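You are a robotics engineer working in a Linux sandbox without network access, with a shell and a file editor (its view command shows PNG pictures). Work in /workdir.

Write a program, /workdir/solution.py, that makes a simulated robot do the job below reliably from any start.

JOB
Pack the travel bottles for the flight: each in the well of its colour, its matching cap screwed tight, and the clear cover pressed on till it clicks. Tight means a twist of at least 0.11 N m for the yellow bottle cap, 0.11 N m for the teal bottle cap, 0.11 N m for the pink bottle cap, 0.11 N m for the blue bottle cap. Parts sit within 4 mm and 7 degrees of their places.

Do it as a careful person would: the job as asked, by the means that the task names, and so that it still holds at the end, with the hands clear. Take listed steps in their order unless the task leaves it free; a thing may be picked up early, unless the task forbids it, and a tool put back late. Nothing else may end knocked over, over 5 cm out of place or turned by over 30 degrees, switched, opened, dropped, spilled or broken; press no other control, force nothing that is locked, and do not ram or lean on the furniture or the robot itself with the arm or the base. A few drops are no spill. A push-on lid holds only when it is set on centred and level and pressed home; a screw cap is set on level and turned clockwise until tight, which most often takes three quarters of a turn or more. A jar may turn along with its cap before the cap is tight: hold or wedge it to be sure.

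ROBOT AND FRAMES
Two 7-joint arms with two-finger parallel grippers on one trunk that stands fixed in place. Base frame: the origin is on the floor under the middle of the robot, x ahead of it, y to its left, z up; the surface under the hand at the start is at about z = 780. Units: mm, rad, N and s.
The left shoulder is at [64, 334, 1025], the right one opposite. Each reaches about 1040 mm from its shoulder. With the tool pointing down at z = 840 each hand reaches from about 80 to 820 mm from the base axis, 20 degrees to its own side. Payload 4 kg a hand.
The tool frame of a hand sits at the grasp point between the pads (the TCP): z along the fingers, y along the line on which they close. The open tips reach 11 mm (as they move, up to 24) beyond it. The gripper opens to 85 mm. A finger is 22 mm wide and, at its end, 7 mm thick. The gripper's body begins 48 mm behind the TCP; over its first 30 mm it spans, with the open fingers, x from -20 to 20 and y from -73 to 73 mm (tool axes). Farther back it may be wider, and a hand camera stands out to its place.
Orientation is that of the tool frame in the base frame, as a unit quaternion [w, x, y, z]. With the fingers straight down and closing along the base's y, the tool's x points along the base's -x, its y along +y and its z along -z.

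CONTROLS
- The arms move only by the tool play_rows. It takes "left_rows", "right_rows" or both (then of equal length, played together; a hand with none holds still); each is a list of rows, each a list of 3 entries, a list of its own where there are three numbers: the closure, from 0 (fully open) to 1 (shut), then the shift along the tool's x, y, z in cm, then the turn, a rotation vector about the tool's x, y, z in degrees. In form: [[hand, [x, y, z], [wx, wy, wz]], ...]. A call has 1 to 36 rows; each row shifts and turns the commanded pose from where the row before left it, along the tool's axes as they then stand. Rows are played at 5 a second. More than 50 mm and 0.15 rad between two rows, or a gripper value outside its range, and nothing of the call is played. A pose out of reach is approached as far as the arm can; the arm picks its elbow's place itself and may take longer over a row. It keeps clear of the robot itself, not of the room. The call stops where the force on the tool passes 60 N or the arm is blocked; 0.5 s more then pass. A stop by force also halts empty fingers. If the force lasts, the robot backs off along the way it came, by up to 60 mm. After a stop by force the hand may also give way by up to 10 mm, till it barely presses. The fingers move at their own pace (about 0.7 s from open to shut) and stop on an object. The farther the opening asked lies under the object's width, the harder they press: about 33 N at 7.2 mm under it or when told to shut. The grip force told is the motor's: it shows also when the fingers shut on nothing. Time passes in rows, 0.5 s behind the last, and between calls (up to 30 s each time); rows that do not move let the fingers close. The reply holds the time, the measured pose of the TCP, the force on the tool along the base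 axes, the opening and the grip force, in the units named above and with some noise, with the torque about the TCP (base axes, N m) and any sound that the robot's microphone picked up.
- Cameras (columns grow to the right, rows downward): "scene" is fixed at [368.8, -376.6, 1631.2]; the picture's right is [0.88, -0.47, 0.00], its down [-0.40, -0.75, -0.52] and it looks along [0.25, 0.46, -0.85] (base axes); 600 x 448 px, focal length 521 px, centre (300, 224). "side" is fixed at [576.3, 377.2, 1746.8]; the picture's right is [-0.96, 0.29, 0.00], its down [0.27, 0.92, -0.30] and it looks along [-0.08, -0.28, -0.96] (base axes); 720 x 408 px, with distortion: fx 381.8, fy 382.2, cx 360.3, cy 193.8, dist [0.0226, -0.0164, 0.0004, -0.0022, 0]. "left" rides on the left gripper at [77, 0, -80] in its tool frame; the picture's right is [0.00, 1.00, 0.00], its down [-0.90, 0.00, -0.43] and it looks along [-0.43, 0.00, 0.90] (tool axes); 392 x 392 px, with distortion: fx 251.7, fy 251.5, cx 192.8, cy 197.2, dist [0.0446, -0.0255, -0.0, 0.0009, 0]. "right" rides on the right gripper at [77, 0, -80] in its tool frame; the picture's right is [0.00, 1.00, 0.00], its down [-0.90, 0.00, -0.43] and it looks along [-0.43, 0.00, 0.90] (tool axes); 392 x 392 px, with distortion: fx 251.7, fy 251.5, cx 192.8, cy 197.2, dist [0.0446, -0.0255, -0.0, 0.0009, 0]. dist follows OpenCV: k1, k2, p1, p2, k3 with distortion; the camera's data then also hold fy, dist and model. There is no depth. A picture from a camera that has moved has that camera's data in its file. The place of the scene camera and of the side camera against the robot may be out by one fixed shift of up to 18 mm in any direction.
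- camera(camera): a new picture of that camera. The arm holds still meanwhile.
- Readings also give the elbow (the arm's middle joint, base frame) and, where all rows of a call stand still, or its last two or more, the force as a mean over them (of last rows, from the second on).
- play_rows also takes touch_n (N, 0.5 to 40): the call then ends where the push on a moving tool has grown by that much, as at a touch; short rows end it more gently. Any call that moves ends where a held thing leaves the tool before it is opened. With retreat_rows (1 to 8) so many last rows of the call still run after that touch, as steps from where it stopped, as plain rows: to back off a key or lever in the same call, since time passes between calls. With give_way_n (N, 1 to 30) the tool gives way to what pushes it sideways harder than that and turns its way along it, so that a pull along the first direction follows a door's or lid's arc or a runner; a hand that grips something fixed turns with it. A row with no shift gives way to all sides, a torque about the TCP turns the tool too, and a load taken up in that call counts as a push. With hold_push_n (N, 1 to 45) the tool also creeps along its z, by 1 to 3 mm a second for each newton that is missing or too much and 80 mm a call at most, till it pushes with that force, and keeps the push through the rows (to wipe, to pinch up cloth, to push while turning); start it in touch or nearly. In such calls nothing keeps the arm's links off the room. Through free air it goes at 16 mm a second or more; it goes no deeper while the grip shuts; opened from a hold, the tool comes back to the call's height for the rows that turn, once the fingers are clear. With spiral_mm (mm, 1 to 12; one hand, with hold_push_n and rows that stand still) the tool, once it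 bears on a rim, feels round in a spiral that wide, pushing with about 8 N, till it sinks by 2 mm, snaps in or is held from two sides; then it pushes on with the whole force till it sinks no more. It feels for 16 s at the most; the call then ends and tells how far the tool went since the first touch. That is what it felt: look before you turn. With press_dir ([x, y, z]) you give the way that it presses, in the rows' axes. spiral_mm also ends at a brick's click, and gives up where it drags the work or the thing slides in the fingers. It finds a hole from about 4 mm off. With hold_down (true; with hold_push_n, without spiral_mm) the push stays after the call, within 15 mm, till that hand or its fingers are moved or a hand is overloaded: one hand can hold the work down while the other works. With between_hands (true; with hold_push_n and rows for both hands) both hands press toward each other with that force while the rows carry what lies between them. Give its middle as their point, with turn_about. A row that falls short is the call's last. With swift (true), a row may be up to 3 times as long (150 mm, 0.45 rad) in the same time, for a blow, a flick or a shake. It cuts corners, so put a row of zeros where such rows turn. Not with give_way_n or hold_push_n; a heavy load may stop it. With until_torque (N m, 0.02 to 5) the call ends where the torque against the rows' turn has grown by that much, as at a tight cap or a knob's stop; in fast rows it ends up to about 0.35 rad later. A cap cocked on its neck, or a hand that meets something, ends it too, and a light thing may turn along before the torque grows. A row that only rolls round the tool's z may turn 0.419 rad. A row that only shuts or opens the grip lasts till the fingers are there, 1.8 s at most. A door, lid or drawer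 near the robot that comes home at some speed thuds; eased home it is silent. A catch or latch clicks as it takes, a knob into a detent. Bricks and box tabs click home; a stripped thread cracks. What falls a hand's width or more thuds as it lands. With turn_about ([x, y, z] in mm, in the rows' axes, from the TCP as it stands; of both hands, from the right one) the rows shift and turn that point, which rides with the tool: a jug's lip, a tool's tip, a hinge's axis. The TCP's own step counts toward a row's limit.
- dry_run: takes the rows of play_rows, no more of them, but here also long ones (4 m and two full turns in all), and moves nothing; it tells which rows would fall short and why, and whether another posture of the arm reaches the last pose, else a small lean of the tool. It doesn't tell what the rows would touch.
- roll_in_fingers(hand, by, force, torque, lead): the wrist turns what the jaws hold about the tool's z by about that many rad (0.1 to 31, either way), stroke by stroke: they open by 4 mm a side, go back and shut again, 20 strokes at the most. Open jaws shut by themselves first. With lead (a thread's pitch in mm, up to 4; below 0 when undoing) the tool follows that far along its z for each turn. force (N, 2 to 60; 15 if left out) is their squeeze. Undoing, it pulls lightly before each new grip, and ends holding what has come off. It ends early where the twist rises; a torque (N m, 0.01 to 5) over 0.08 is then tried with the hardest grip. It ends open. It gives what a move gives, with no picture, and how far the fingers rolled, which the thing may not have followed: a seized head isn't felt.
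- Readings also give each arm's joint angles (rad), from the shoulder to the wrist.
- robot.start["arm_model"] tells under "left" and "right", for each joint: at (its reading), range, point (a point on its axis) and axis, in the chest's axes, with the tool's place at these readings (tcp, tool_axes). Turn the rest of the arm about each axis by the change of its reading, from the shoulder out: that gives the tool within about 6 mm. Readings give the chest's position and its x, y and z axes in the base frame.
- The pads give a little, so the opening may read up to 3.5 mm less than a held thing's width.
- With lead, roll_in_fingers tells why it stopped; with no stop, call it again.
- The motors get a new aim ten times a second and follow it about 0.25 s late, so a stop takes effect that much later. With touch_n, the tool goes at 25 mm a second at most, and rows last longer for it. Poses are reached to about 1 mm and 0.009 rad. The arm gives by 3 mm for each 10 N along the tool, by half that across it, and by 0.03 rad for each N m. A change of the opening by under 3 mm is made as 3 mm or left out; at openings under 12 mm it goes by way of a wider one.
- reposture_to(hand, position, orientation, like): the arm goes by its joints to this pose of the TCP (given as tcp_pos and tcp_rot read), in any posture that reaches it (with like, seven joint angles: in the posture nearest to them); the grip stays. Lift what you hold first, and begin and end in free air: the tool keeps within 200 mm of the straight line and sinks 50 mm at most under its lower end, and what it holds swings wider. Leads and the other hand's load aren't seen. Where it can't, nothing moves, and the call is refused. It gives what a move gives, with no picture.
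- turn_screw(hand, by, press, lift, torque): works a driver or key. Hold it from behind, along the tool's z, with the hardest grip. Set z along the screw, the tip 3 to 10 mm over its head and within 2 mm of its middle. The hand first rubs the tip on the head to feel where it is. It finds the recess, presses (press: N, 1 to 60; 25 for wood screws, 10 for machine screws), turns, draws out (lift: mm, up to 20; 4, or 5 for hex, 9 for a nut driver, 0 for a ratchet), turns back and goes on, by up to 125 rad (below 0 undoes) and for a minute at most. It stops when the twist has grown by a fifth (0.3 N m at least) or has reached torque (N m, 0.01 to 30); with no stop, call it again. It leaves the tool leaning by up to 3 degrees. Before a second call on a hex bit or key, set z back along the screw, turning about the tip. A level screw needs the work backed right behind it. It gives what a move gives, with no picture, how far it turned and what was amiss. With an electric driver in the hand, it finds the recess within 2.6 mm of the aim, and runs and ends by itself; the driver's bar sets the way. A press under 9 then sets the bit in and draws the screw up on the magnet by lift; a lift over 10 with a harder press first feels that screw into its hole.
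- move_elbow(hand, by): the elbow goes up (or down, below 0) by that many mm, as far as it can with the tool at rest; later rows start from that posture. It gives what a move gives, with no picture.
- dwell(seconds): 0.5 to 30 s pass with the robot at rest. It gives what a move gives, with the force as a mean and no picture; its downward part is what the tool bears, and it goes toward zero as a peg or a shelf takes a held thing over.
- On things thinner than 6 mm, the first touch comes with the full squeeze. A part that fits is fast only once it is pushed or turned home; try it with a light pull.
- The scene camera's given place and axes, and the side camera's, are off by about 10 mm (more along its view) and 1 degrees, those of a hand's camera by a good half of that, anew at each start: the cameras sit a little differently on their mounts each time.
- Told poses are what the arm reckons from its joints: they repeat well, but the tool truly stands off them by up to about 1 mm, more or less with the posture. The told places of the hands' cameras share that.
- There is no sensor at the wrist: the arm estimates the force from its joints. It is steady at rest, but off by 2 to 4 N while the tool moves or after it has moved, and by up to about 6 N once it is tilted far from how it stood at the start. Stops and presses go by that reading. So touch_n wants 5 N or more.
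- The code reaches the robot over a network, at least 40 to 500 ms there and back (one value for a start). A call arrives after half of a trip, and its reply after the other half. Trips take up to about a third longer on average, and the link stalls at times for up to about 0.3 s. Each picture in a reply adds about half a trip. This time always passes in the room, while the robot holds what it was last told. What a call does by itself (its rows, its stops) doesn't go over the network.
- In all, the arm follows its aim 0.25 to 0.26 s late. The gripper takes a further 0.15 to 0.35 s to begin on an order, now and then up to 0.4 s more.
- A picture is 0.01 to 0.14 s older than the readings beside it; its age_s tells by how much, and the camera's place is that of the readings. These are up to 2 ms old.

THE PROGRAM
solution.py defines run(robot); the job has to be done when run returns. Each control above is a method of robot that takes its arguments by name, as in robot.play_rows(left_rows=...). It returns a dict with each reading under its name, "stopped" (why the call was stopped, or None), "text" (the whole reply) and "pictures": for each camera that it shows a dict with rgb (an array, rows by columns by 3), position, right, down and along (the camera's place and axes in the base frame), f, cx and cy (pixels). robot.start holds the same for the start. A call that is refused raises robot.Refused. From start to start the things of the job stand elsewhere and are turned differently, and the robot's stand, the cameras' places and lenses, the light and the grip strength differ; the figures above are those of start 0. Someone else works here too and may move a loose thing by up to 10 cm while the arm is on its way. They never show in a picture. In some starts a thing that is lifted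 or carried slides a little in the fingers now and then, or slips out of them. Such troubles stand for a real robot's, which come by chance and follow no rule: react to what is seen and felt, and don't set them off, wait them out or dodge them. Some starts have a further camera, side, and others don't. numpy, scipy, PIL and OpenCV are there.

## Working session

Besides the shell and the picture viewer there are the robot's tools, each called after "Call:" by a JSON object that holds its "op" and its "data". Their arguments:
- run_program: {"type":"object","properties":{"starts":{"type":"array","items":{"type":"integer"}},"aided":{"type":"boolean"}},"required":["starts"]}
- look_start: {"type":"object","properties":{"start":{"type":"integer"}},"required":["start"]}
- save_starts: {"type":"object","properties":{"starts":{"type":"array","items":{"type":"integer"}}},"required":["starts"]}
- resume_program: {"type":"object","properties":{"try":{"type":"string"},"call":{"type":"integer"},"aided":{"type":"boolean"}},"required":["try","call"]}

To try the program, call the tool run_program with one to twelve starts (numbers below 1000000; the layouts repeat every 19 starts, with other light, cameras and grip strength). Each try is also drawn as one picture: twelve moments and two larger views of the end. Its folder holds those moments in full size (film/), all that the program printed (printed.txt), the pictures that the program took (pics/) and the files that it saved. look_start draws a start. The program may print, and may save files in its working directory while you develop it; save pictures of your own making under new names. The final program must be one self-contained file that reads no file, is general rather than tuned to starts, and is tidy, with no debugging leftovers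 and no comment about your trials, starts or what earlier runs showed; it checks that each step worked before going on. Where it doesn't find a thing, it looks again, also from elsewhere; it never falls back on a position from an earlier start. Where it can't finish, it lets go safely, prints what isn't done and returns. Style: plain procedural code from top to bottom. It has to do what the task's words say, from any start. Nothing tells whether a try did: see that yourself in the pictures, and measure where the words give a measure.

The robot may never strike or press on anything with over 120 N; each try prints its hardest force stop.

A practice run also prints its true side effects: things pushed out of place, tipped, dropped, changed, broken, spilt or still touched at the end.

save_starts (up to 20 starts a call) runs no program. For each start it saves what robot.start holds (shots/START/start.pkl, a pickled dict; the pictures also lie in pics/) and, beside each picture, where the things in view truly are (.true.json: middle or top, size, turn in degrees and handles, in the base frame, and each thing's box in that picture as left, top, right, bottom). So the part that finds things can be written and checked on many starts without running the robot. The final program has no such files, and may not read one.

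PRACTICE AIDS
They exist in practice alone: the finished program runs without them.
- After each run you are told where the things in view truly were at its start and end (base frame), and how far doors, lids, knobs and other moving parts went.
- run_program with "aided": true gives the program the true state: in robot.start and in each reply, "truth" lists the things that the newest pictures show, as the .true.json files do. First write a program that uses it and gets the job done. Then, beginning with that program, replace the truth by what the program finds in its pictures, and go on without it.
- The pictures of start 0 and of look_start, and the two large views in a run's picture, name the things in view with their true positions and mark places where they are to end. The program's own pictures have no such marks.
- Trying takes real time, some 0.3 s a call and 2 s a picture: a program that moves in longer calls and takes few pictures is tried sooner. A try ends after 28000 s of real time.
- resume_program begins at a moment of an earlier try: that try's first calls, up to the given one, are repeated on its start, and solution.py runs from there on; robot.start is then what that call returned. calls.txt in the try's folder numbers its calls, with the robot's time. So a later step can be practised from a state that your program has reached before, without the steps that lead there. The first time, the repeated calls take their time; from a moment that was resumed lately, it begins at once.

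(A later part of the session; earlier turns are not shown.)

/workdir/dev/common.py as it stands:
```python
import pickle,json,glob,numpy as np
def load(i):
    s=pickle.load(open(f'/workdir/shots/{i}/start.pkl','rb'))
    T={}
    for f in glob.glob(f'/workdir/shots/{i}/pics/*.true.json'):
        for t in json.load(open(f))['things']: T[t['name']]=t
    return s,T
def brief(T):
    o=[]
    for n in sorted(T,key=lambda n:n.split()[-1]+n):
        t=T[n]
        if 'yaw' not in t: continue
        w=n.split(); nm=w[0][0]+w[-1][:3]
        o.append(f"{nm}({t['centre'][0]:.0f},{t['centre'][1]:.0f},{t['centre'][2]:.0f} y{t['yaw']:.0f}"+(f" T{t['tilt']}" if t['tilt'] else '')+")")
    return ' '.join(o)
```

View /workdir/dev/sheet0.png

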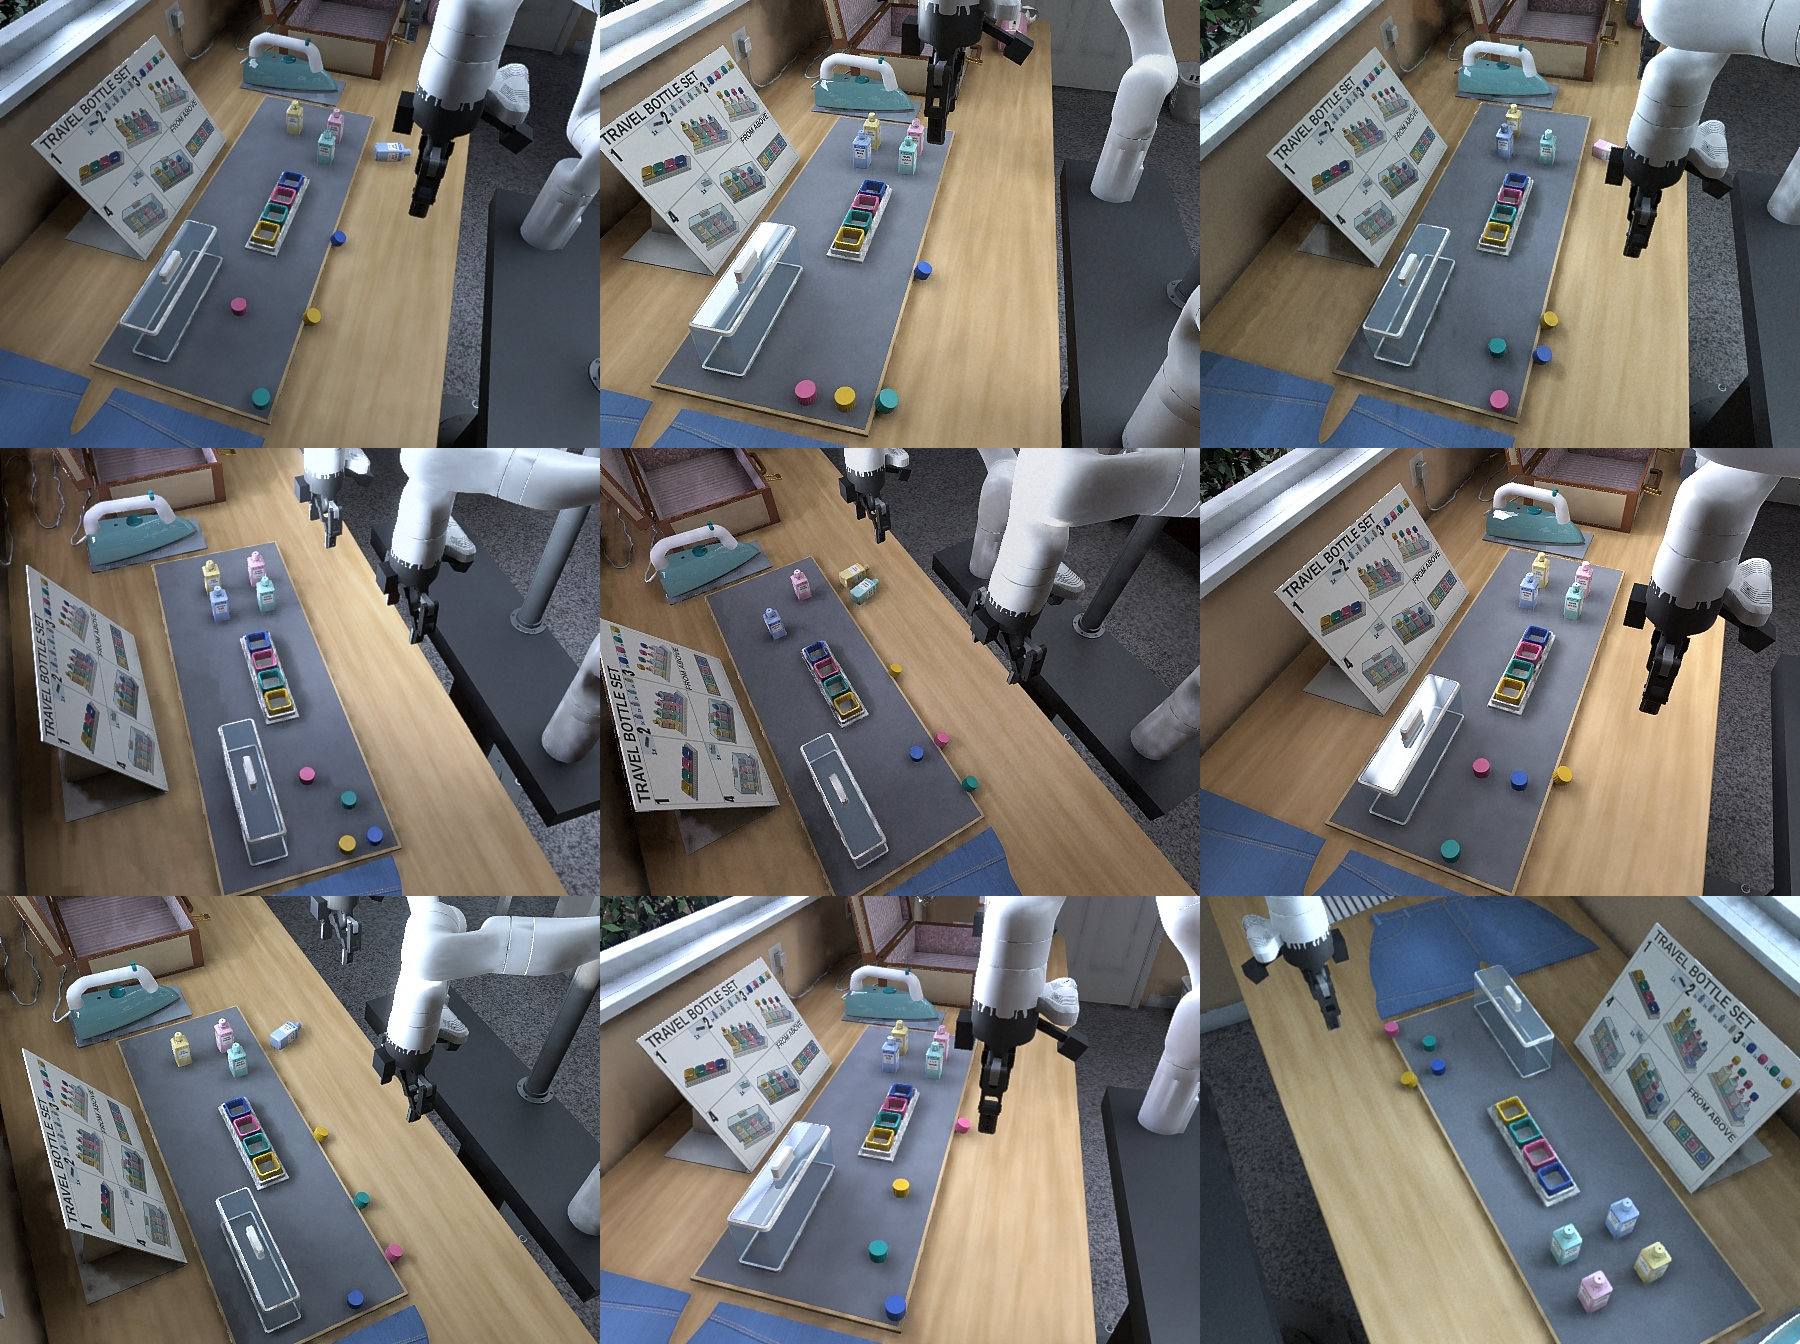

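View /workdir/dev/sheet1.png

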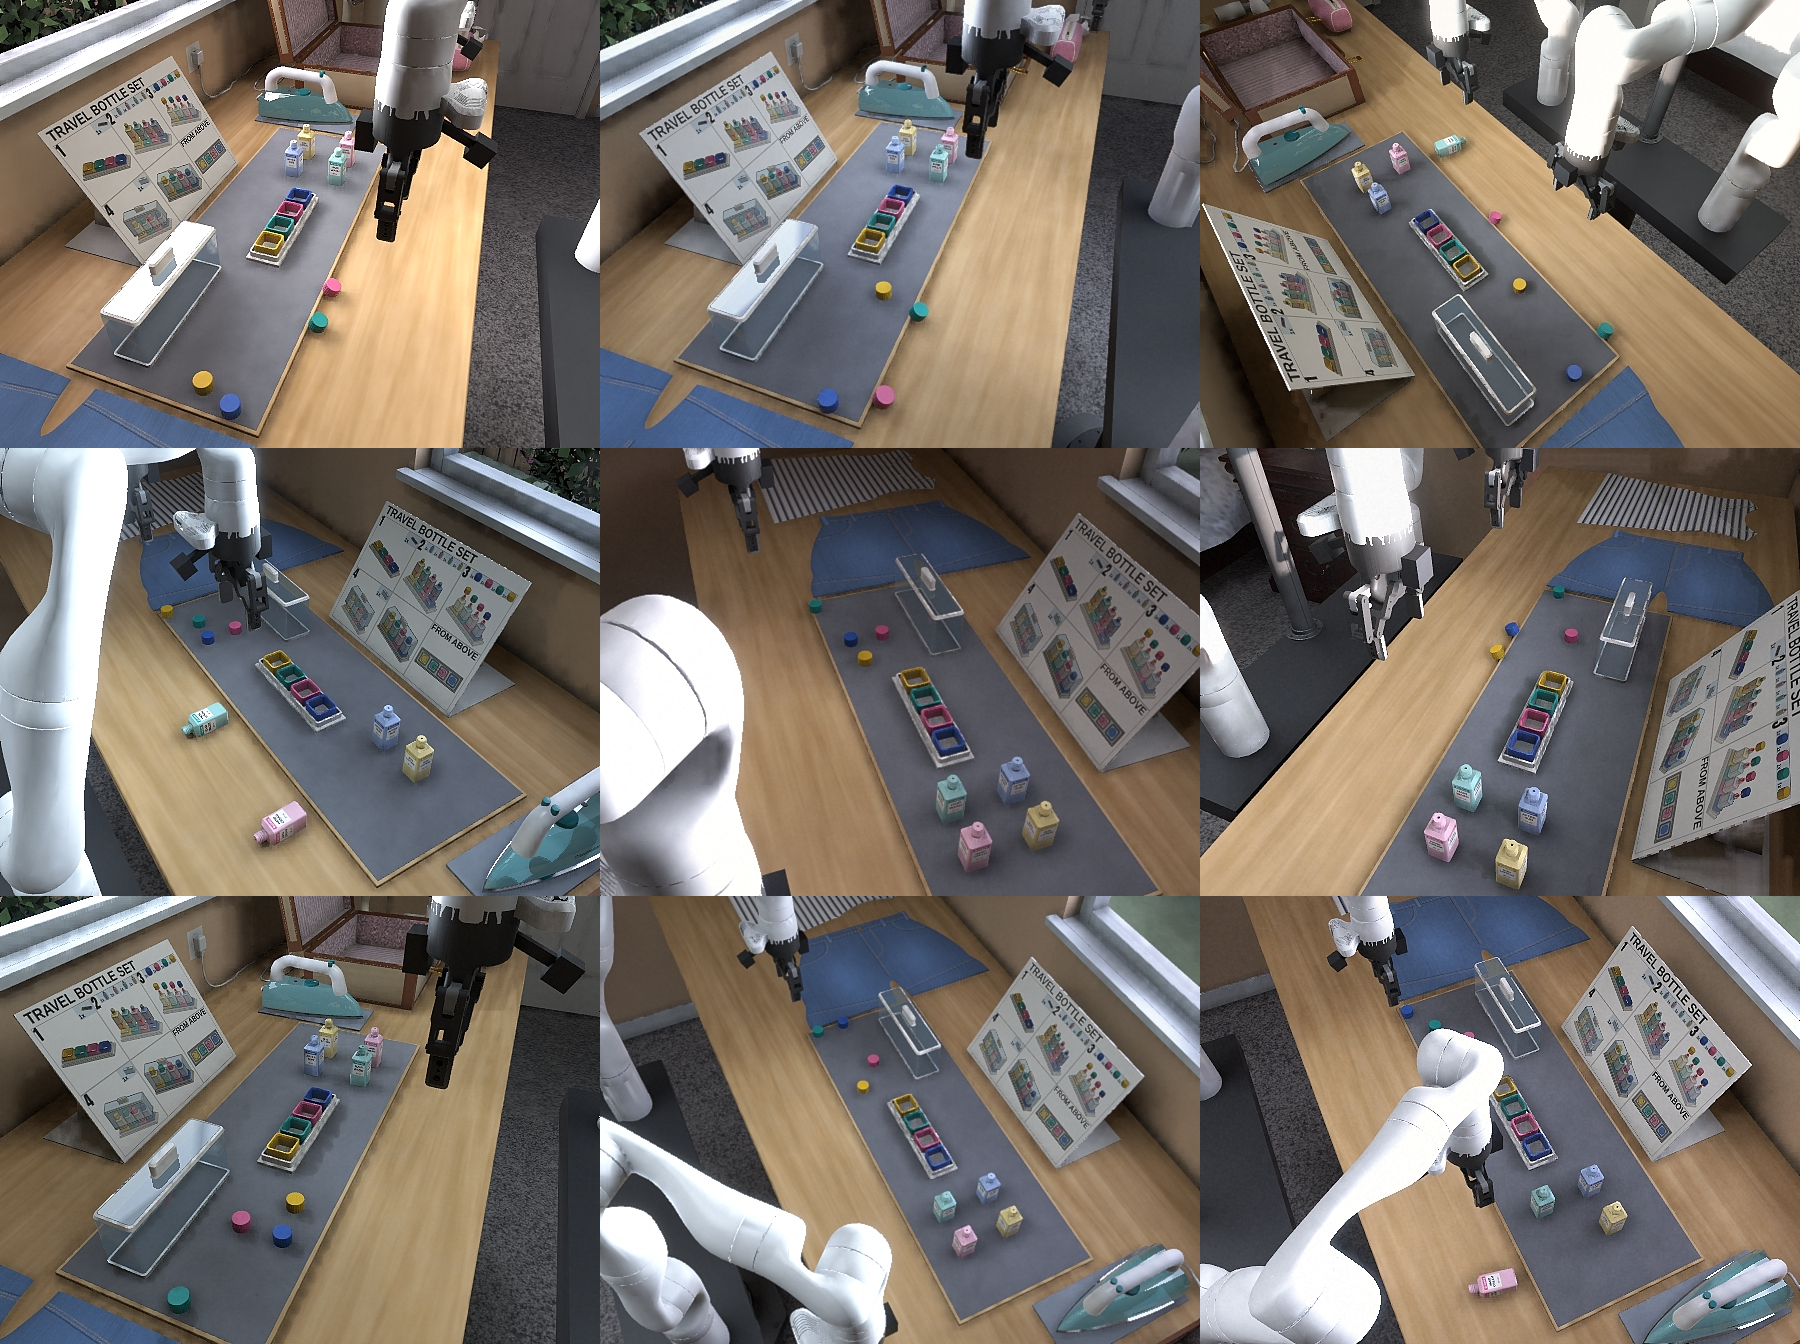

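```bash
cd /workdir; python3 -c "
import sys; sys.path.insert(0,'dev')
from common import *
import cv2
ims=[]
for i in range(19):
    s,T=load(i)
    p=s['pictures']
    print(i,[(c,p[c]['rgb'].shape[:2],p[c]['f']) for c in p],s['left_tcp_pos'],s['right_tcp_pos'],s['left_joint angles'],s['right_joint angles'], s['arm_model']['left']['point'][1])
    if i in (1,3,5,7,9,12,13,18):
        ims+=[cv2.resize(p[c]['rgb'],(392,392)) for c in ('right','left')]
im=np.vstack([np.hstack(ims[j:j+4]) for j in (0,4,8,12)])
cv2.imwrite('dev/sheet2.png',im[...,::-1])
"
```

```text
0 [('scene', (448, 600), 521.2), ('right', (392, 392), 251.7), ('left', (392, 392), 251.7), ('side', (408, 720), 381.8)] [482.7, 348.3, 1042.8] [367.3, -82.3, 1140.1] [0.756, 0.459, 1.225, 1.559, -0.435, 1.429, -2.644] [0.632, 0.194, -0.054, 1.34, 0.009, 1.607, 2.456] [63.7, 333.9, 0.0]
1 [('scene', (448, 600), 465.3), ('right', (392, 392), 251.7), ('left', (392, 392), 251.7), ('side', (408, 720), 467.7)] [373.6, 44.0, 1139.3] [449.1, -436.6, 1125.4] [0.674, 0.269, -0.087, 1.246, 0.023, 1.628, 2.384] [0.452, 0.286, 1.009, 1.384, -0.241, 1.602, -2.609] [63.4, 334.2, 0.0]
2 [('scene', (448, 600), 499.1), ('right', (392, 392), 251.7), ('left', (392, 392), 251.7), ('side', (408, 720), 504.0)] [426.2, 172.2, 1137.4] [484.4, -247.1, 1036.8] [-0.117, 0.272, -0.723, 1.318, 0.178, 1.618, 2.562] [-0.471, 0.497, -1.047, 1.492, 0.433, 1.4, 2.545] [59.4, 335.3, 0.0]
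3 [('scene', (448, 600), 454.7), ('right', (392, 392), 251.7), ('left', (392, 392), 251.7), ('side', (408, 720), 566.4)] [445.9, 112.8, 1045.0] [462.2, -287.3, 1091.8] [0.012, 0.426, -0.757, 1.443, 0.293, 1.388, 2.363] [-0.703, 0.489, -1.302, 1.433, 0.468, 1.567, 2.574] [60.1, 335.4, 0.0]
4 [('scene', (448, 600), 615.4), ('right', (392, 392), 251.7), ('left', (392, 392), 251.7), ('side', (408, 720), 414.8)] [416.8, 194.6, 1109.4] [442.7, -123.4, 1059.5] [-0.531, 0.445, -1.381, 1.45, 0.436, 1.599, 2.325] [0.028, 0.38, -0.688, 1.435, 0.241, 1.412, 2.426] [57.3, 334.6, 0.0]
5 [('scene', (448, 600), 415.1), ('right', (392, 392), 251.7), ('left', (392, 392), 251.7), ('side', (408, 720), 392.5)] [443.0, 122.5, 1114.8] [439.0, -320.8, 1057.1] [0.208, 0.325, -0.424, 1.278, 0.133, 1.567, 2.529] [-0.899, 0.641, -1.597, 1.602, 0.642, 1.56, 2.428] [61.1, 335.3, 0.0]
6 [('scene', (448, 600), 472.1), ('right', (392, 392), 251.7), ('left', (392, 392), 251.7), ('side', (408, 720), 566.4)] [455.0, 67.1, 1085.9] [439.1, -320.3, 1089.8] [0.419, 0.408, -0.271, 1.229, 0.106, 1.517, 2.468] [-0.899, 0.553, -1.538, 1.513, 0.555, 1.6, 2.529] [62.2, 334.9, 0.0]
7 [('scene', (448, 600), 602.7), ('right', (392, 392), 251.7), ('left', (392, 392), 251.7), ('side', (408, 720), 399.8)] [446.5, 110.1, 1083.9] [378.3, -261.9, 1121.4] [0.225, 0.353, -0.431, 1.339, 0.145, 1.48, 2.496] [2.117, -0.517, 1.262, 1.618, 0.494, 1.681, 2.302] [61.2, 335.2, 0.0]
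8 [('scene', (448, 600), 461.3), ('right', (392, 392), 251.7), ('left', (392, 392), 251.7), ('side', (408, 720), 478.6)] [439.7, 134.4, 1047.4] [472.4, -268.0, 1062.8] [0.007, 0.365, -0.67, 1.489, 0.229, 1.367, 2.45] [-0.646, 0.59, -1.37, 1.473, 0.578, 1.543, 2.438] [60.0, 335.4, 0.0]
9 [('scene', (448, 600), 615.4), ('right', (392, 392), 251.7), ('left', (392, 392), 251.7), ('side', (408, 720), 454.8)] [425.9, 174.6, 1072.6] [298.4, -581.7, 1051.7] [-0.089, 0.269, -0.646, 1.518, 0.164, 1.408, 2.574] [-0.67, 0.099, 0.162, 1.737, -0.016, 1.307, -2.306] [59.5, 335.4, 0.0]
10 [('scene', (448, 600), 474.9), ('right', (392, 392), 251.7), ('left', (392, 392), 251.7), ('side', (408, 720), 468.1)] [449.7, 96.6, 1067.3] [483.1, -249.6, 1068.0] [0.267, 0.379, -0.408, 1.353, 0.148, 1.44, 2.473] [-0.333, 0.386, -0.771, 1.422, 0.267, 1.44, 2.707] [61.4, 335.2, 0.0]
11 [('scene', (448, 600), 501.4), ('right', (392, 392), 251.7), ('left', (392, 392), 251.7), ('side', (408, 720), 552.5)] [432.7, 155.3, 1133.3] [321.8, -559.9, 1088.9] [0.159, 0.258, -0.382, 1.299, 0.096, 1.602, 2.613] [-0.672, 0.086, 0.059, 1.63, -0.005, 1.424, -2.41] [60.9, 335.3, 0.0]
12 [('scene', (448, 600), 416.1), ('right', (392, 392), 251.7), ('left', (392, 392), 251.7), ('side', (408, 720), 566.4)] [508.4, 192.6, 1033.4] [501.0, -210.2, 1043.6] [-0.066, 0.456, -0.569, 1.386, 0.243, 1.368, 2.635] [-0.312, 0.524, -0.96, 1.395, 0.428, 1.44, 2.505] [59.6, 335.4, 0.0]
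13 [('scene', (448, 600), 615.4), ('right', (392, 392), 251.7), ('left', (392, 392), 251.7), ('side', (408, 720), 407.9)] [406.3, 215.5, 1099.9] [438.1, -138.5, 1100.0] [-0.661, 0.468, -1.504, 1.525, 0.466, 1.58, 2.311] [0.08, 0.314, -0.553, 1.358, 0.164, 1.517, 2.519] [56.7, 334.2, 0.0]
14 [('scene', (448, 600), 615.4), ('right', (392, 392), 251.7), ('left', (392, 392), 251.7), ('side', (408, 720), 411.0)] [422.8, 181.2, 1094.3] [302.8, -575.6, 1126.1] [-0.377, 0.356, -1.091, 1.466, 0.314, 1.508, 2.435] [-0.757, 0.075, 0.042, 1.524, -0.003, 1.546, -2.342] [58.0, 335.0, 0.0]
15 [('scene', (448, 600), 487.8), ('right', (392, 392), 251.7), ('left', (392, 392), 251.7), ('side', (408, 720), 566.4)] [451.4, 86.9, 1099.5] [452.9, -300.9, 1106.3] [0.342, 0.379, -0.333, 1.239, 0.12, 1.545, 2.485] [-0.784, 0.511, -1.422, 1.424, 0.508, 1.627, 2.555] [61.8, 335.1, 0.0]
16 [('scene', (448, 600), 507.3), ('right', (392, 392), 251.7), ('left', (392, 392), 251.7), ('side', (408, 720), 386.4)] [395.8, 233.6, 1138.5] [440.7, -129.0, 1123.7] [-0.103, 0.103, -0.429, 1.463, 0.044, 1.583, 2.817] [0.119, 0.326, -0.543, 1.264, 0.166, 1.595, 2.51] [59.5, 335.3, 0.0]
17 [('scene', (448, 600), 615.4), ('right', (392, 392), 251.7), ('left', (392, 392), 251.7), ('side', (408, 720), 492.2)] [491.1, 232.6, 1070.2] [300.0, -581.7, 1090.6] [-0.108, 0.358, -0.483, 1.386, 0.164, 1.438, 2.772] [-0.843, 0.087, -0.035, 1.623, 0.003, 1.429, -2.332] [59.4, 335.3, 0.0]
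18 [('scene', (448, 600), 609.5), ('right', (392, 392), 251.7), ('left', (392, 392), 251.7), ('side', (408, 720), 388.0)] [517.6, 165.8, 1033.3] [499.6, -311.6, 1036.2] [-0.082, 0.538, -0.733, 1.318, 0.354, 1.417, 2.51] [-0.709, 0.724, -1.44, 1.466, 0.717, 1.56, 2.445] [59.6, 335.4, 0.0]
```

View /workdir/dev/sheet2.png

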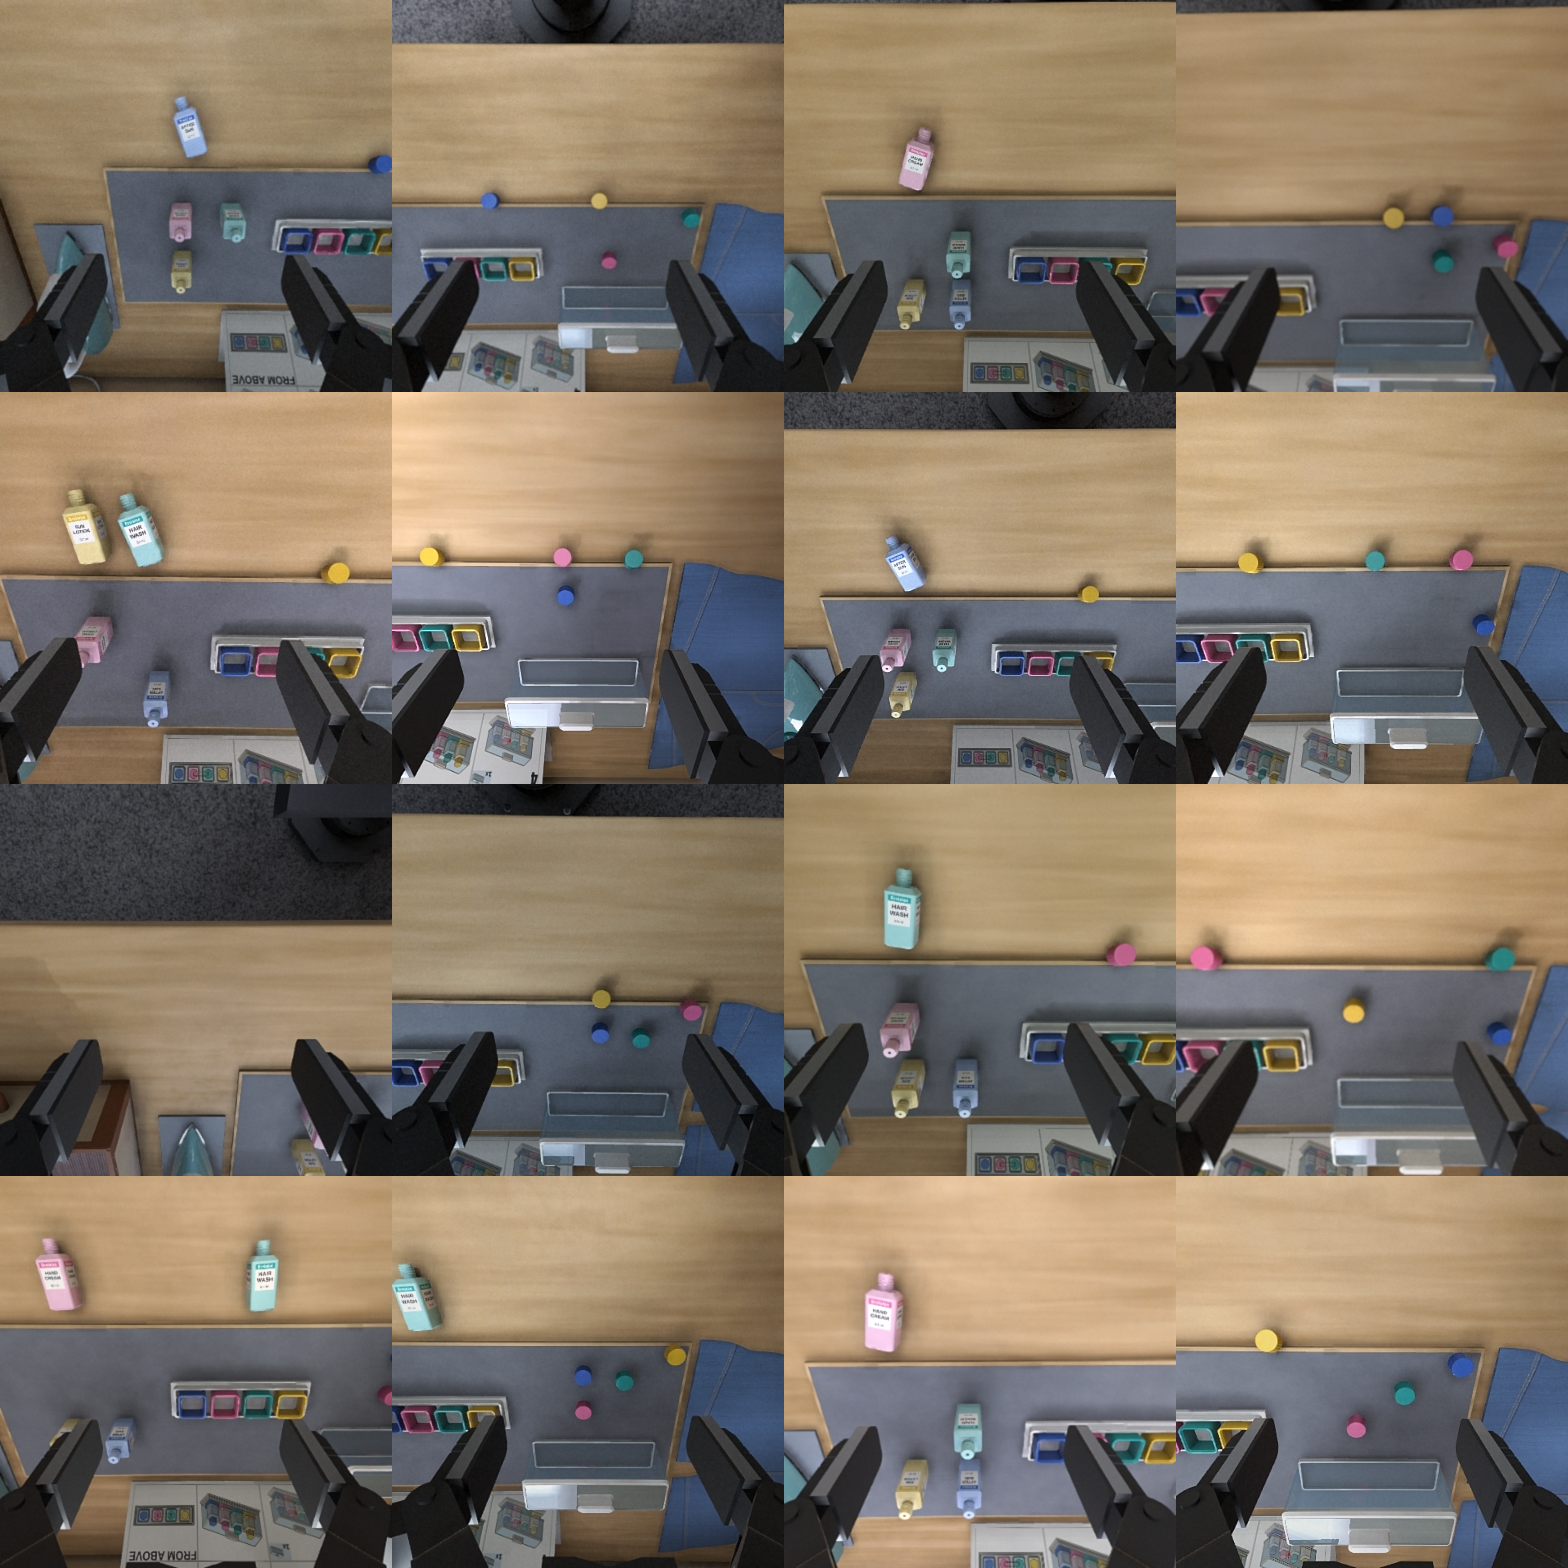

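```bash
cd /workdir; cat > dev/lib0.py <<'E'
import numpy as np, cv2, pickle, time
from scipy.spatial.transform import Rotation as Rot
LAST={}
GRIP={'left':0.0,'right':0.0}
def q2R(q): return Rot.from_quat([q[1],q[2],q[3],q[0]]).as_matrix()
def R2q(R):
    q=Rot.from_matrix(R).as_quat(); return [float(q[3]),float(q[0]),float(q[1]),float(q[2])]
def rz(d): return Rot.from_euler('z',d,degrees=True).as_matrix()
def ry(d): return Rot.from_euler('y',d,degrees=True).as_matrix()
def rx(d): return Rot.from_euler('x',d,degrees=True).as_matrix()
DOWN=np.diag([-1.,1,-1])
def keep(r):
    LAST.update(r); return r
def pose(h): return np.array(LAST[h+'_tcp_pos'],float), q2R(LAST[h+'_tcp_rot'])
def rows_to(p0,R0,p1,R1,g,mm=40,rad=0.12):
    w=Rot.from_matrix(R0.T@R1).as_rotvec()
    n=max(1,int(np.ceil(np.linalg.norm(p1-p0)/mm)),int(np.ceil(np.linalg.norm(w)/rad)))
    rows=[];R=R0
    for i in range(n):
        rows.append([float(g),(R.T@(p1-p0)/n/10).tolist(),np.degrees(w/n).tolist()])
        R=R@Rot.from_rotvec(w/n).as_matrix()
    return rows
def move(robot,h,p,R=None,g=None,mm=40,rad=0.12,**kw):
    p0,R0=pose(h)
    if R is None: R=R0
    if g is not None: GRIP[h]=g
    rows=rows_to(p0,R0,np.array(p,float),R,GRIP[h],mm,rad)
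    for i in range(0,len(rows),36):
        r=keep(robot.play_rows(**{h+'_rows':rows[i:i+36]},**kw))
        if r['stopped']: break
    p2,R2=pose(h)
    print(f"t{r['t']:.1f} {h} to {np.round(p,1)} err {np.round(p2-p,1)} rot {np.round(np.degrees(Rot.from_matrix(R2@R.T).as_rotvec()),2)} F {r[h+'_ft_force']} T {r[h+'_wrist_torque']} o {r[h+'_opening']} g {r[h+'_grasp_force']} stop {r['stopped']}")
    return r
def grip(robot,h,g):
    GRIP[h]=g
    r=keep(robot.play_rows(**{h+'_rows':[[float(g),[0,0,0],[0,0,0]]]}))
    print(f"t{r['t']:.1f} {h} grip {g:.2f} pos {r[h+'_tcp_pos']} o {r[h+'_opening']} g {r[h+'_grasp_force']} F {r[h+'_ft_force']} stop {r['stopped']}")
    return r
SHOTS=[]
def snap(robot,h,tag):
    r=keep(robot.camera(camera=h))
    SHOTS.append(dict(tag=tag,hand=h,r=r))
    pickle.dump(SHOTS,open('shots.pkl','wb'))
    return r
def truth(r): return {t['name']:t for t in r['truth']}
E
cat > dev/t1.py <<'E'
def run(robot):
    keep(robot.start)
    T=truth(robot.start)
    c=np.array(T['bottle caddy']['centre'])
    r=move(robot,'right',c+[40,0,170],DOWN)
    print(r['text']); print(r.keys(), list(r['pictures']))
    snap(robot,'right','caddy')
    move(robot,'right',c+[0,-80,90],DOWN); snap(robot,'right','caddy')
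    move(robot,'right',c+[30,-80,70],ry(25)@DOWN); snap(robot,'right','caddy')
    move(robot,'right',c+[-60,-80,75],ry(-35)@DOWN); snap(robot,'right','caddy')
    move(robot,'right',c+[-60,-80,200],DOWN)
    b=np.array(T['teal travel bottle']['centre'])
    move(robot,'right',b+[0,0,110],DOWN); snap(robot,'right','bottle')
    move(robot,'right',b+[0,0,60],DOWN); snap(robot,'right','bottle')
    move(robot,'right',b+[-50,0,70],ry(-45)@DOWN); snap(robot,'right','bottle')
    move(robot,'right',b+[-50,0,250],DOWN)
    move(robot,'right',[720,40,1080],ry(-20)@DOWN); snap(robot,'right','card')
    move(robot,'right',[450,-250,1080],DOWN)
    k=np.array(T['pink bottle cap']['centre'])
    move(robot,'left',k+[0,0,150],DOWN)
    move(robot,'left',k+[0,0,50],DOWN); snap(robot,'left','cap')
    move(robot,'left',k+[-20,0,55],ry(-40)@DOWN); snap(robot,'left','cap')
    v=np.array(T['clear caddy cover']['centre'])
    move(robot,'left',v+[-120,0,120],ry(-40)@DOWN); snap(robot,'left','cover')
    move(robot,'left',v+[0,0,160],DOWN); snap(robot,'left','cover')
    move(robot,'left',v+[0,0,90],DOWN); snap(robot,'left','cover')
    move(robot,'left',v+[30,0,150],ry(25)@DOWN); snap(robot,'left','cover')
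    move(robot,'left',v+[-100,0,220],DOWN)
    print(robot.dry_run(left_rows=[[0,[0,0,0],[0,0,90]],[0,[0,0,0],[0,0,-180]],[0,[-50,0,0],[0,0,0]]]))
E
cat dev/lib0.py dev/t1.py > solution.py
```

```text
(no output)
```

Call:
{"op": "run_program", "data": {"starts": [0], "aided": true}}

```text
start 0: the program ran to its end; ended at 44 s after 34 calls; force stops 0; side effects: none; picture: runs/002_start0/film.png
truly, at the start (base frame, mm): bottle caddy middle [575.0, 43.0, 805.0], turned -89.0 degrees; yellow travel bottle middle [642.0, -256.0, 834.0], turned -89.0 degrees; teal travel bottle middle [530.0, -168.0, 834.0], turned -89.0 degrees; pink travel bottle middle [532.0, -258.0, 834.0], turned -89.0 degrees; blue travel bottle middle [640.0, -166.0, 834.0], turned -89.0 degrees; yellow bottle cap middle [461.0, 442.0, 799.0], turned -10.0 degrees; teal bottle cap middle [498.0, 371.0, 799.0], turned -89.0 degrees; pink bottle cap middle [559.0, 303.0, 799.0], turned -89.0 degrees; blue bottle cap middle [514.0, 446.0, 799.0], turned -132.0 degrees; clear caddy cover middle [669.0, 325.0, 852.0], turned -89.0 degrees; grey felt board middle [605.0, 44.0, 784.0], turned -89.0 degrees
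truly, at the end (base frame, mm): bottle caddy middle [575.0, 43.0, 805.0], turned -89.0 degrees; yellow travel bottle middle [642.0, -256.0, 834.0], turned -89.0 degrees; teal travel bottle middle [530.0, -168.0, 834.0], turned -89.0 degrees; pink travel bottle middle [532.0, -258.0, 834.0], turned -89.0 degrees; blue travel bottle middle [640.0, -166.0, 834.0], turned -89.0 degrees; yellow bottle cap middle [461.0, 442.0, 799.0], turned -10.0 degrees; teal bottle cap middle [498.0, 371.0, 799.0], turned -89.0 degrees; pink bottle cap middle [559.0, 303.0, 799.0], turned -89.0 degrees; blue bottle cap middle [514.0, 446.0, 799.0], turned -132.0 degrees; clear caddy cover middle [669.0, 325.0, 852.0], turned -89.0 degrees; grey felt board middle [605.0, 44.0, 784.0], turned -89.0 degrees; iron heat dial middle [745.0, -485.0, 865.0], turned to 0.0 degrees (shut 0.0, open 270.0)
truly, parts that move: iron heat dial turns from 0 (shut) to 270 (open) degrees: 0 at the start, 0 to 0 on the way, 0 at the end
2.] err [ 0.3 -1.3 -0.7] rot [-0.23 -0.34  0.11] F [0.7, -0.9, 0.5] T [0.07, 0.21, -0.01] o 85.2 g 0.1 stop None
{'stopped': None, 'text': 'left hand would fall short: row 2, 3 (row 2: joint 6, 7 at its end (1 is at the shoulder); short by 1.0 mm and 0.89 rad; no clear posture reaches the last pose from here; it does with the tool turned by [0.0, -0.524, 0.0] rad about the base axes)', 'left hand would fall short': 'row 2, 3 (row 2: joint 6, 7 at its end (1 is at the shoulder); short by 1.0 mm and 0.89 rad; no clear posture reaches the last pose from here; it does with the tool turned by [0.0, -0.524, 0.0] rad about the base axes)', 'truth': [{'name': 'bottle caddy', 'centre': [575.0, 43.0, 805.0], 'size': [244.0, 70.0, 32.0], 'yaw': -89.0, 'tilt': 0, 'foot_top_z': [789.0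, 821.0]}, {'name': 'yellow travel bottle', 'centre': [642.0, -256.0, 834.0], 'size': [36.0, 36.0, 90.0], 'yaw': -89.0, 'tilt': 0, 'foot_top_z': [789.0, 879.0]}, {'name': 'teal travel bottle', 'centre': [530.0, -168.0, 834.0], 'size': [36.0, 36.0, 90.0], 'yaw': -89.0, 'tilt': 0, 'foot_top_z': [789.0, 879.0]}, {'name': 'pink travel bottle', 'centre': [532.0, -258.0, 834.0], 'size': [36.0, 36.0, 90.0], 'yaw': -89.0, 'tilt': 0, 'foot_top_z': [789.0, 879.0]}, {'name': 'blue travel bottle', 'centre': [640.0, -166.0, 834.0], 'size': [36.0, 36.0, 90.0], 'yaw': -89.0, 'tilt': 0, 'foot_top_z': [789.0, 879.0]}, {'name': 'yellow bottle cap', 'centre': [461.0, 442.0, 799.0], 'size': [29.0, 29.0, 20.0], 'yaw': -10.0, 'tilt': 0, 'foot_top_z': [789.0, 809.0]}, {'name': 'teal bottle cap', 'centre': [498.0, 371.0, 799.0], 'size': [29.0, 29.0, 20.0], 'yaw': -89.0, 'tilt': 0, 'foot_top_z': [789.0, 809.0]}, {'name': 'pink bottle cap', 'centre': [559.0, 303.0, 799.0], 'size': [29.0, 29.0, 20.0], 'yaw': -89.0, 'tilt': 0, 'foot_top_z': [789.0, 809.0]}, {'name': 'blue bottle cap', 'centre': [514.0, 446.0, 799.0], 'size': [29.0, 29.0, 20.0], 'yaw': -132.0, 'tilt': 0, 'foot_top_z': [789.0, 809.0]}, {'name': 'clear caddy cover', 'centre': [669.0, 325.0, 852.0], 'size': [240.0, 68.0, 127.0], 'yaw': -89.0, 'tilt': 0, 'foot_top_z': [789.0, 916.0]}, {'name': 'grey felt board', 'centre': [605.0, 44.0, 784.0], 'size': [880.0, 330.0, 9.0], 'yaw': -89.0, 'tilt': 0, 'foot_top_z': [780.0, 789.0]}, {'name': 'iron heat dial', 'centre': [745.0, -485.0, 865.0], 'handles': [[745.0, -485.0, 866.0]], 'moves': 'turns', 'axis': [0.0, 0.0, -1.0], 'pivot': [745.0, -485.0, 860.0], 'now': 0.0, 'shut_open': [0.0, 270.0]}], 'pictures': {}}
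```

```bash
cd /workdir; ls runs/002_start0 runs/002_start0/pics | head -50; cut -c1-220 runs/002_start0/printed.txt; head -5 runs/002_start0/calls.txt
cat >> dev/common.py <<'E'
import cv2
def sheet(ims,cols,name,scale=1):
    ims=[cv2.resize(i,None,fx=scale,fy=scale,interpolation=cv2.INTER_CUBIC if scale>1 else cv2.INTER_AREA) for i in ims]
    while len(ims)%cols: ims.append(np.zeros_like(ims[0]))
    cv2.imwrite(name,np.vstack([np.hstack(ims[j:j+cols]) for j in range(0,len(ims),cols)])[...,::-1])
E
python3 -c "
import sys; sys.path.insert(0,'dev')
from common import *
S=pickle.load(open('runs/002_start0/shots.pkl','rb'))
ims=[s['r']['pictures'][s['hand']]['rgb'] for s in S]
sheet(ims[:4],2,'dev/a.png',2);sheet(ims[4:8],2,'dev/b.png',2);sheet(ims[8:14],3,'dev/c.png',1.5)
"
```

```text
runs/002_start0:
calls.txt
film
film.png
pics
printed.txt
shots.pkl
solution.py

runs/002_start0/pics:
000_left.json
000_left.png
000_right.json
000_right.png
000_scene.json
000_scene.png
000_side.json
000_side.png
002_right.json
002_right.png
004_right.json
004_right.png
007_right.json
007_right.png
009_right.json
009_right.png
013_right.json
013_right.png
015_right.json
015_right.png
017_right.json
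017_right.png
021_right.json
021_right.png
026_left.json
026_left.png
029_left.json
029_left.png
031_left.json
031_left.png
034_left.json
034_left.png
036_left.json
036_left.png
038_left.json
038_left.png
t2.4 right to [615.  43. 975.] err [0.7 0.2 1. ] rot [ 0.11  0.11 -0.11] F [0.6, -0.3, -0.8] T [-0.03, -0.08, -0.19] o 85.2 g 0.3 stop None
t: 2.4
left_tcp_pos: [482.6, 348.2, 1043.0]
left_tcp_rot: [0.001, 0.0, 1.0, 0.0]
left_ft_force: [0.0, -0.3, 0.7]
left_wrist_torque: [-0.08, 0.06, 0.02]
left_opening: 85.2
left_grasp_force: 0.1
left_joint angles: [0.756, 0.459, 1.225, 1.56, -0.435, 1.428, -2.644]
left_elbow: [206.0, 205.1, 1399.0]
right_tcp_pos: [615.7, 43.2, 976.0]
right_tcp_rot: [-0.001, 0.001, 1.0, 0.001]
right_ft_force: [0.6, -0.3, -0.8]
right_wrist_torque: [-0.03, -0.08, -0.19]
right_opening: 85.2
right_grasp_force: 0.3
right_joint angles: [0.579, 1.018, -0.049, 0.431, 0.038, 1.695, 2.541]
right_elbow: [362.1, -139.1, 1245.9]
right joints allow a turn about the tool's z of: [5.76, -0.524]
chest position: [0.1, 0.0, 1024.8]
chest axes: [[1.0, 0.0, 0.0], [0.0, 1.0, 0.0], [0.0, 0.0, 1.0]]
dict_keys(['stopped', 'text', 't', 'left_tcp_pos', 'left_tcp_rot', 'left_ft_force', 'left_wrist_torque', 'left_opening', 'left_grasp_force', 'left_joint angles', 'left_elbow', 'right_tcp_pos', 'right_tcp_rot', 'right_ft_
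t4.0 right to [575. -37. 895.] err [-0.8 -0.8 -0.8] rot [ 0.34 -0.11 -0.11] F [1.1, 0.6, -0.2] T [-0.15, 0.17, -0.14] o 85.2 g 0.0 stop None
t5.9 right to [605. -37. 875.] err [-3.7  0.1  1.2] rot [-0.4  -3.21  0.32] F [2.3, -0.5, 0.6] T [0.05, 0.32, -0.22] o 85.2 g 0.0 stop None
t8.9 right to [515. -37. 880.] err [ 0.3 -0.7  0.6] rot [ 0.03  0.34 -0.11] F [1.9, -0.8, -1.1] T [-0.14, -0.08, 0.1] o 85.2 g 0.0 stop None
t10.8 right to [ 515.  -37. 1005.] err [-1.1  1.2  0.5] rot [-0.11 -0.46  0.  ] F [1.8, 0.2, -1.1] T [-0.02, 0.17, -0.12] o 85.2 g 0.0 stop None
t12.2 right to [ 530. -168.  944.] err [-0.5  0.2 -0.6] rot [0.11 0.11 0.11] F [1.3, 2.4, -0.5] T [-0.45, 0.19, -0.12] o 85.2 g 0.1 stop None
t13.3 right to [ 530. -168.  894.] err [ 0.7 -0.4  0.4] rot [0.   0.11 0.  ] F [1.8, -1.3, 0.8] T [0.07, 0.19, -0.05] o 85.2 g 0.1 stop None
t15.7 right to [ 480. -168.  904.] err [0.2 1.3 0.7] rot [ 0.19 -0.18 -0.17] F [0.1, 0.0, 0.0] T [-0.17, -0.08, 0.16] o 85.2 g 0.0 stop None
t18.9 right to [ 480. -168. 1084.] err [ 0.6 -0.5 -1.4] rot [-0.23  0.    0.11] F [-0.5, -1.2, 1.8] T [0.04, -0.11, -0.1] o 85.2 g 0.1 stop None
t23.8 right to [ 720   40 1080] err [-16.2 -14.3  -0.6] rot [ 0.06  0.77 -0.34] F [1.3, 0.7, -0.7] T [-0.22, 0.05, 0.0] o 85.2 g 0.0 stop None
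t27.7 right to [ 450 -250 1080] err [ 1.4 -1.1  0.2] rot [0.11 0.11 0.46] F [1.9, 1.3, -0.3] T [-0.28, 0.27, -0.07] o 85.2 g 0.0 stop None
t29.4 left to [559. 303. 949.] err [ 0.2  0.2 -0.7] rot [0.11 0.   0.  ] F [-0.3, 0.3, 0.7] T [-0.08, 0.04, 0.05] o 85.2 g 0.0 stop None
t30.7 left to [559. 303. 849.] err [-0.5  0.3  0.3] rot [0.   0.   0.11] F [0.9, -1.0, 0.0] T [0.06, 0.29, 0.03] o 85.2 g 0.1 stop None
t33.6 left to [539. 303. 854.] err [-0.5 -0.1  0.5] rot [ 0.04  0.01 -0.11] F [0.5, -2.5, 1.7] T [0.25, 0.22, 0.42] o 85.2 g 0.1 stop None
t35.9 left to [549. 325. 972.] err [0.5 0.3 0. ] rot [ 0.04 -0.13 -0.11] F [1.3, -2.7, 0.2] T [0.4, 0.11, 0.2] o 85.2 g 0.1 stop None
t38.8 left to [ 669.  325. 1012.] err [ 0.1  1.  -0.1] rot [-0.11  0.11  0.23] F [-0.7, -1.3, 1.2] T [0.02, 0.11, -0.17] o 85.2 g 0.1 stop None
t39.9 left to [669. 325. 942.] err [-0.2 -0.3 -0.8] rot [-0.23  0.11  0.23] F [1.2, -0.3, 1.5] T [-0.03, 0.33, -0.01] o 85.2 g 0.0 stop None
t41.6 left to [ 699.  325. 1002.] err [-16.5  -0.2 -30.7] rot [  0.26 -12.83  -0.41] F [0.2, -1.0, 0.2] T [0.15, 0.13, -0.14] o 85.2 g 0.1 stop None
t43.6 left to [ 569.  325. 1072.] err [ 0.3 -1.3 -0.7] rot [-0.23 -0.34  0.11] F [0.7, -0.9, 0.5] T [0.07, 0.21, -0.01] o 85.2 g 0.1 stop None
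{'stopped': None, 'text': 'left hand would fall short: row 2, 3 (row 2: joint 6, 7 at its end (1 is at the shoulder); short by 1.0 mm and 0.89 rad; no clear posture reaches the last pose from here; it does with the tool 
1 2.4 s play_rows
2 2.5 s camera
3 4.0 s play_rows
4 4.0 s camera
5 5.9 s play_rows
```

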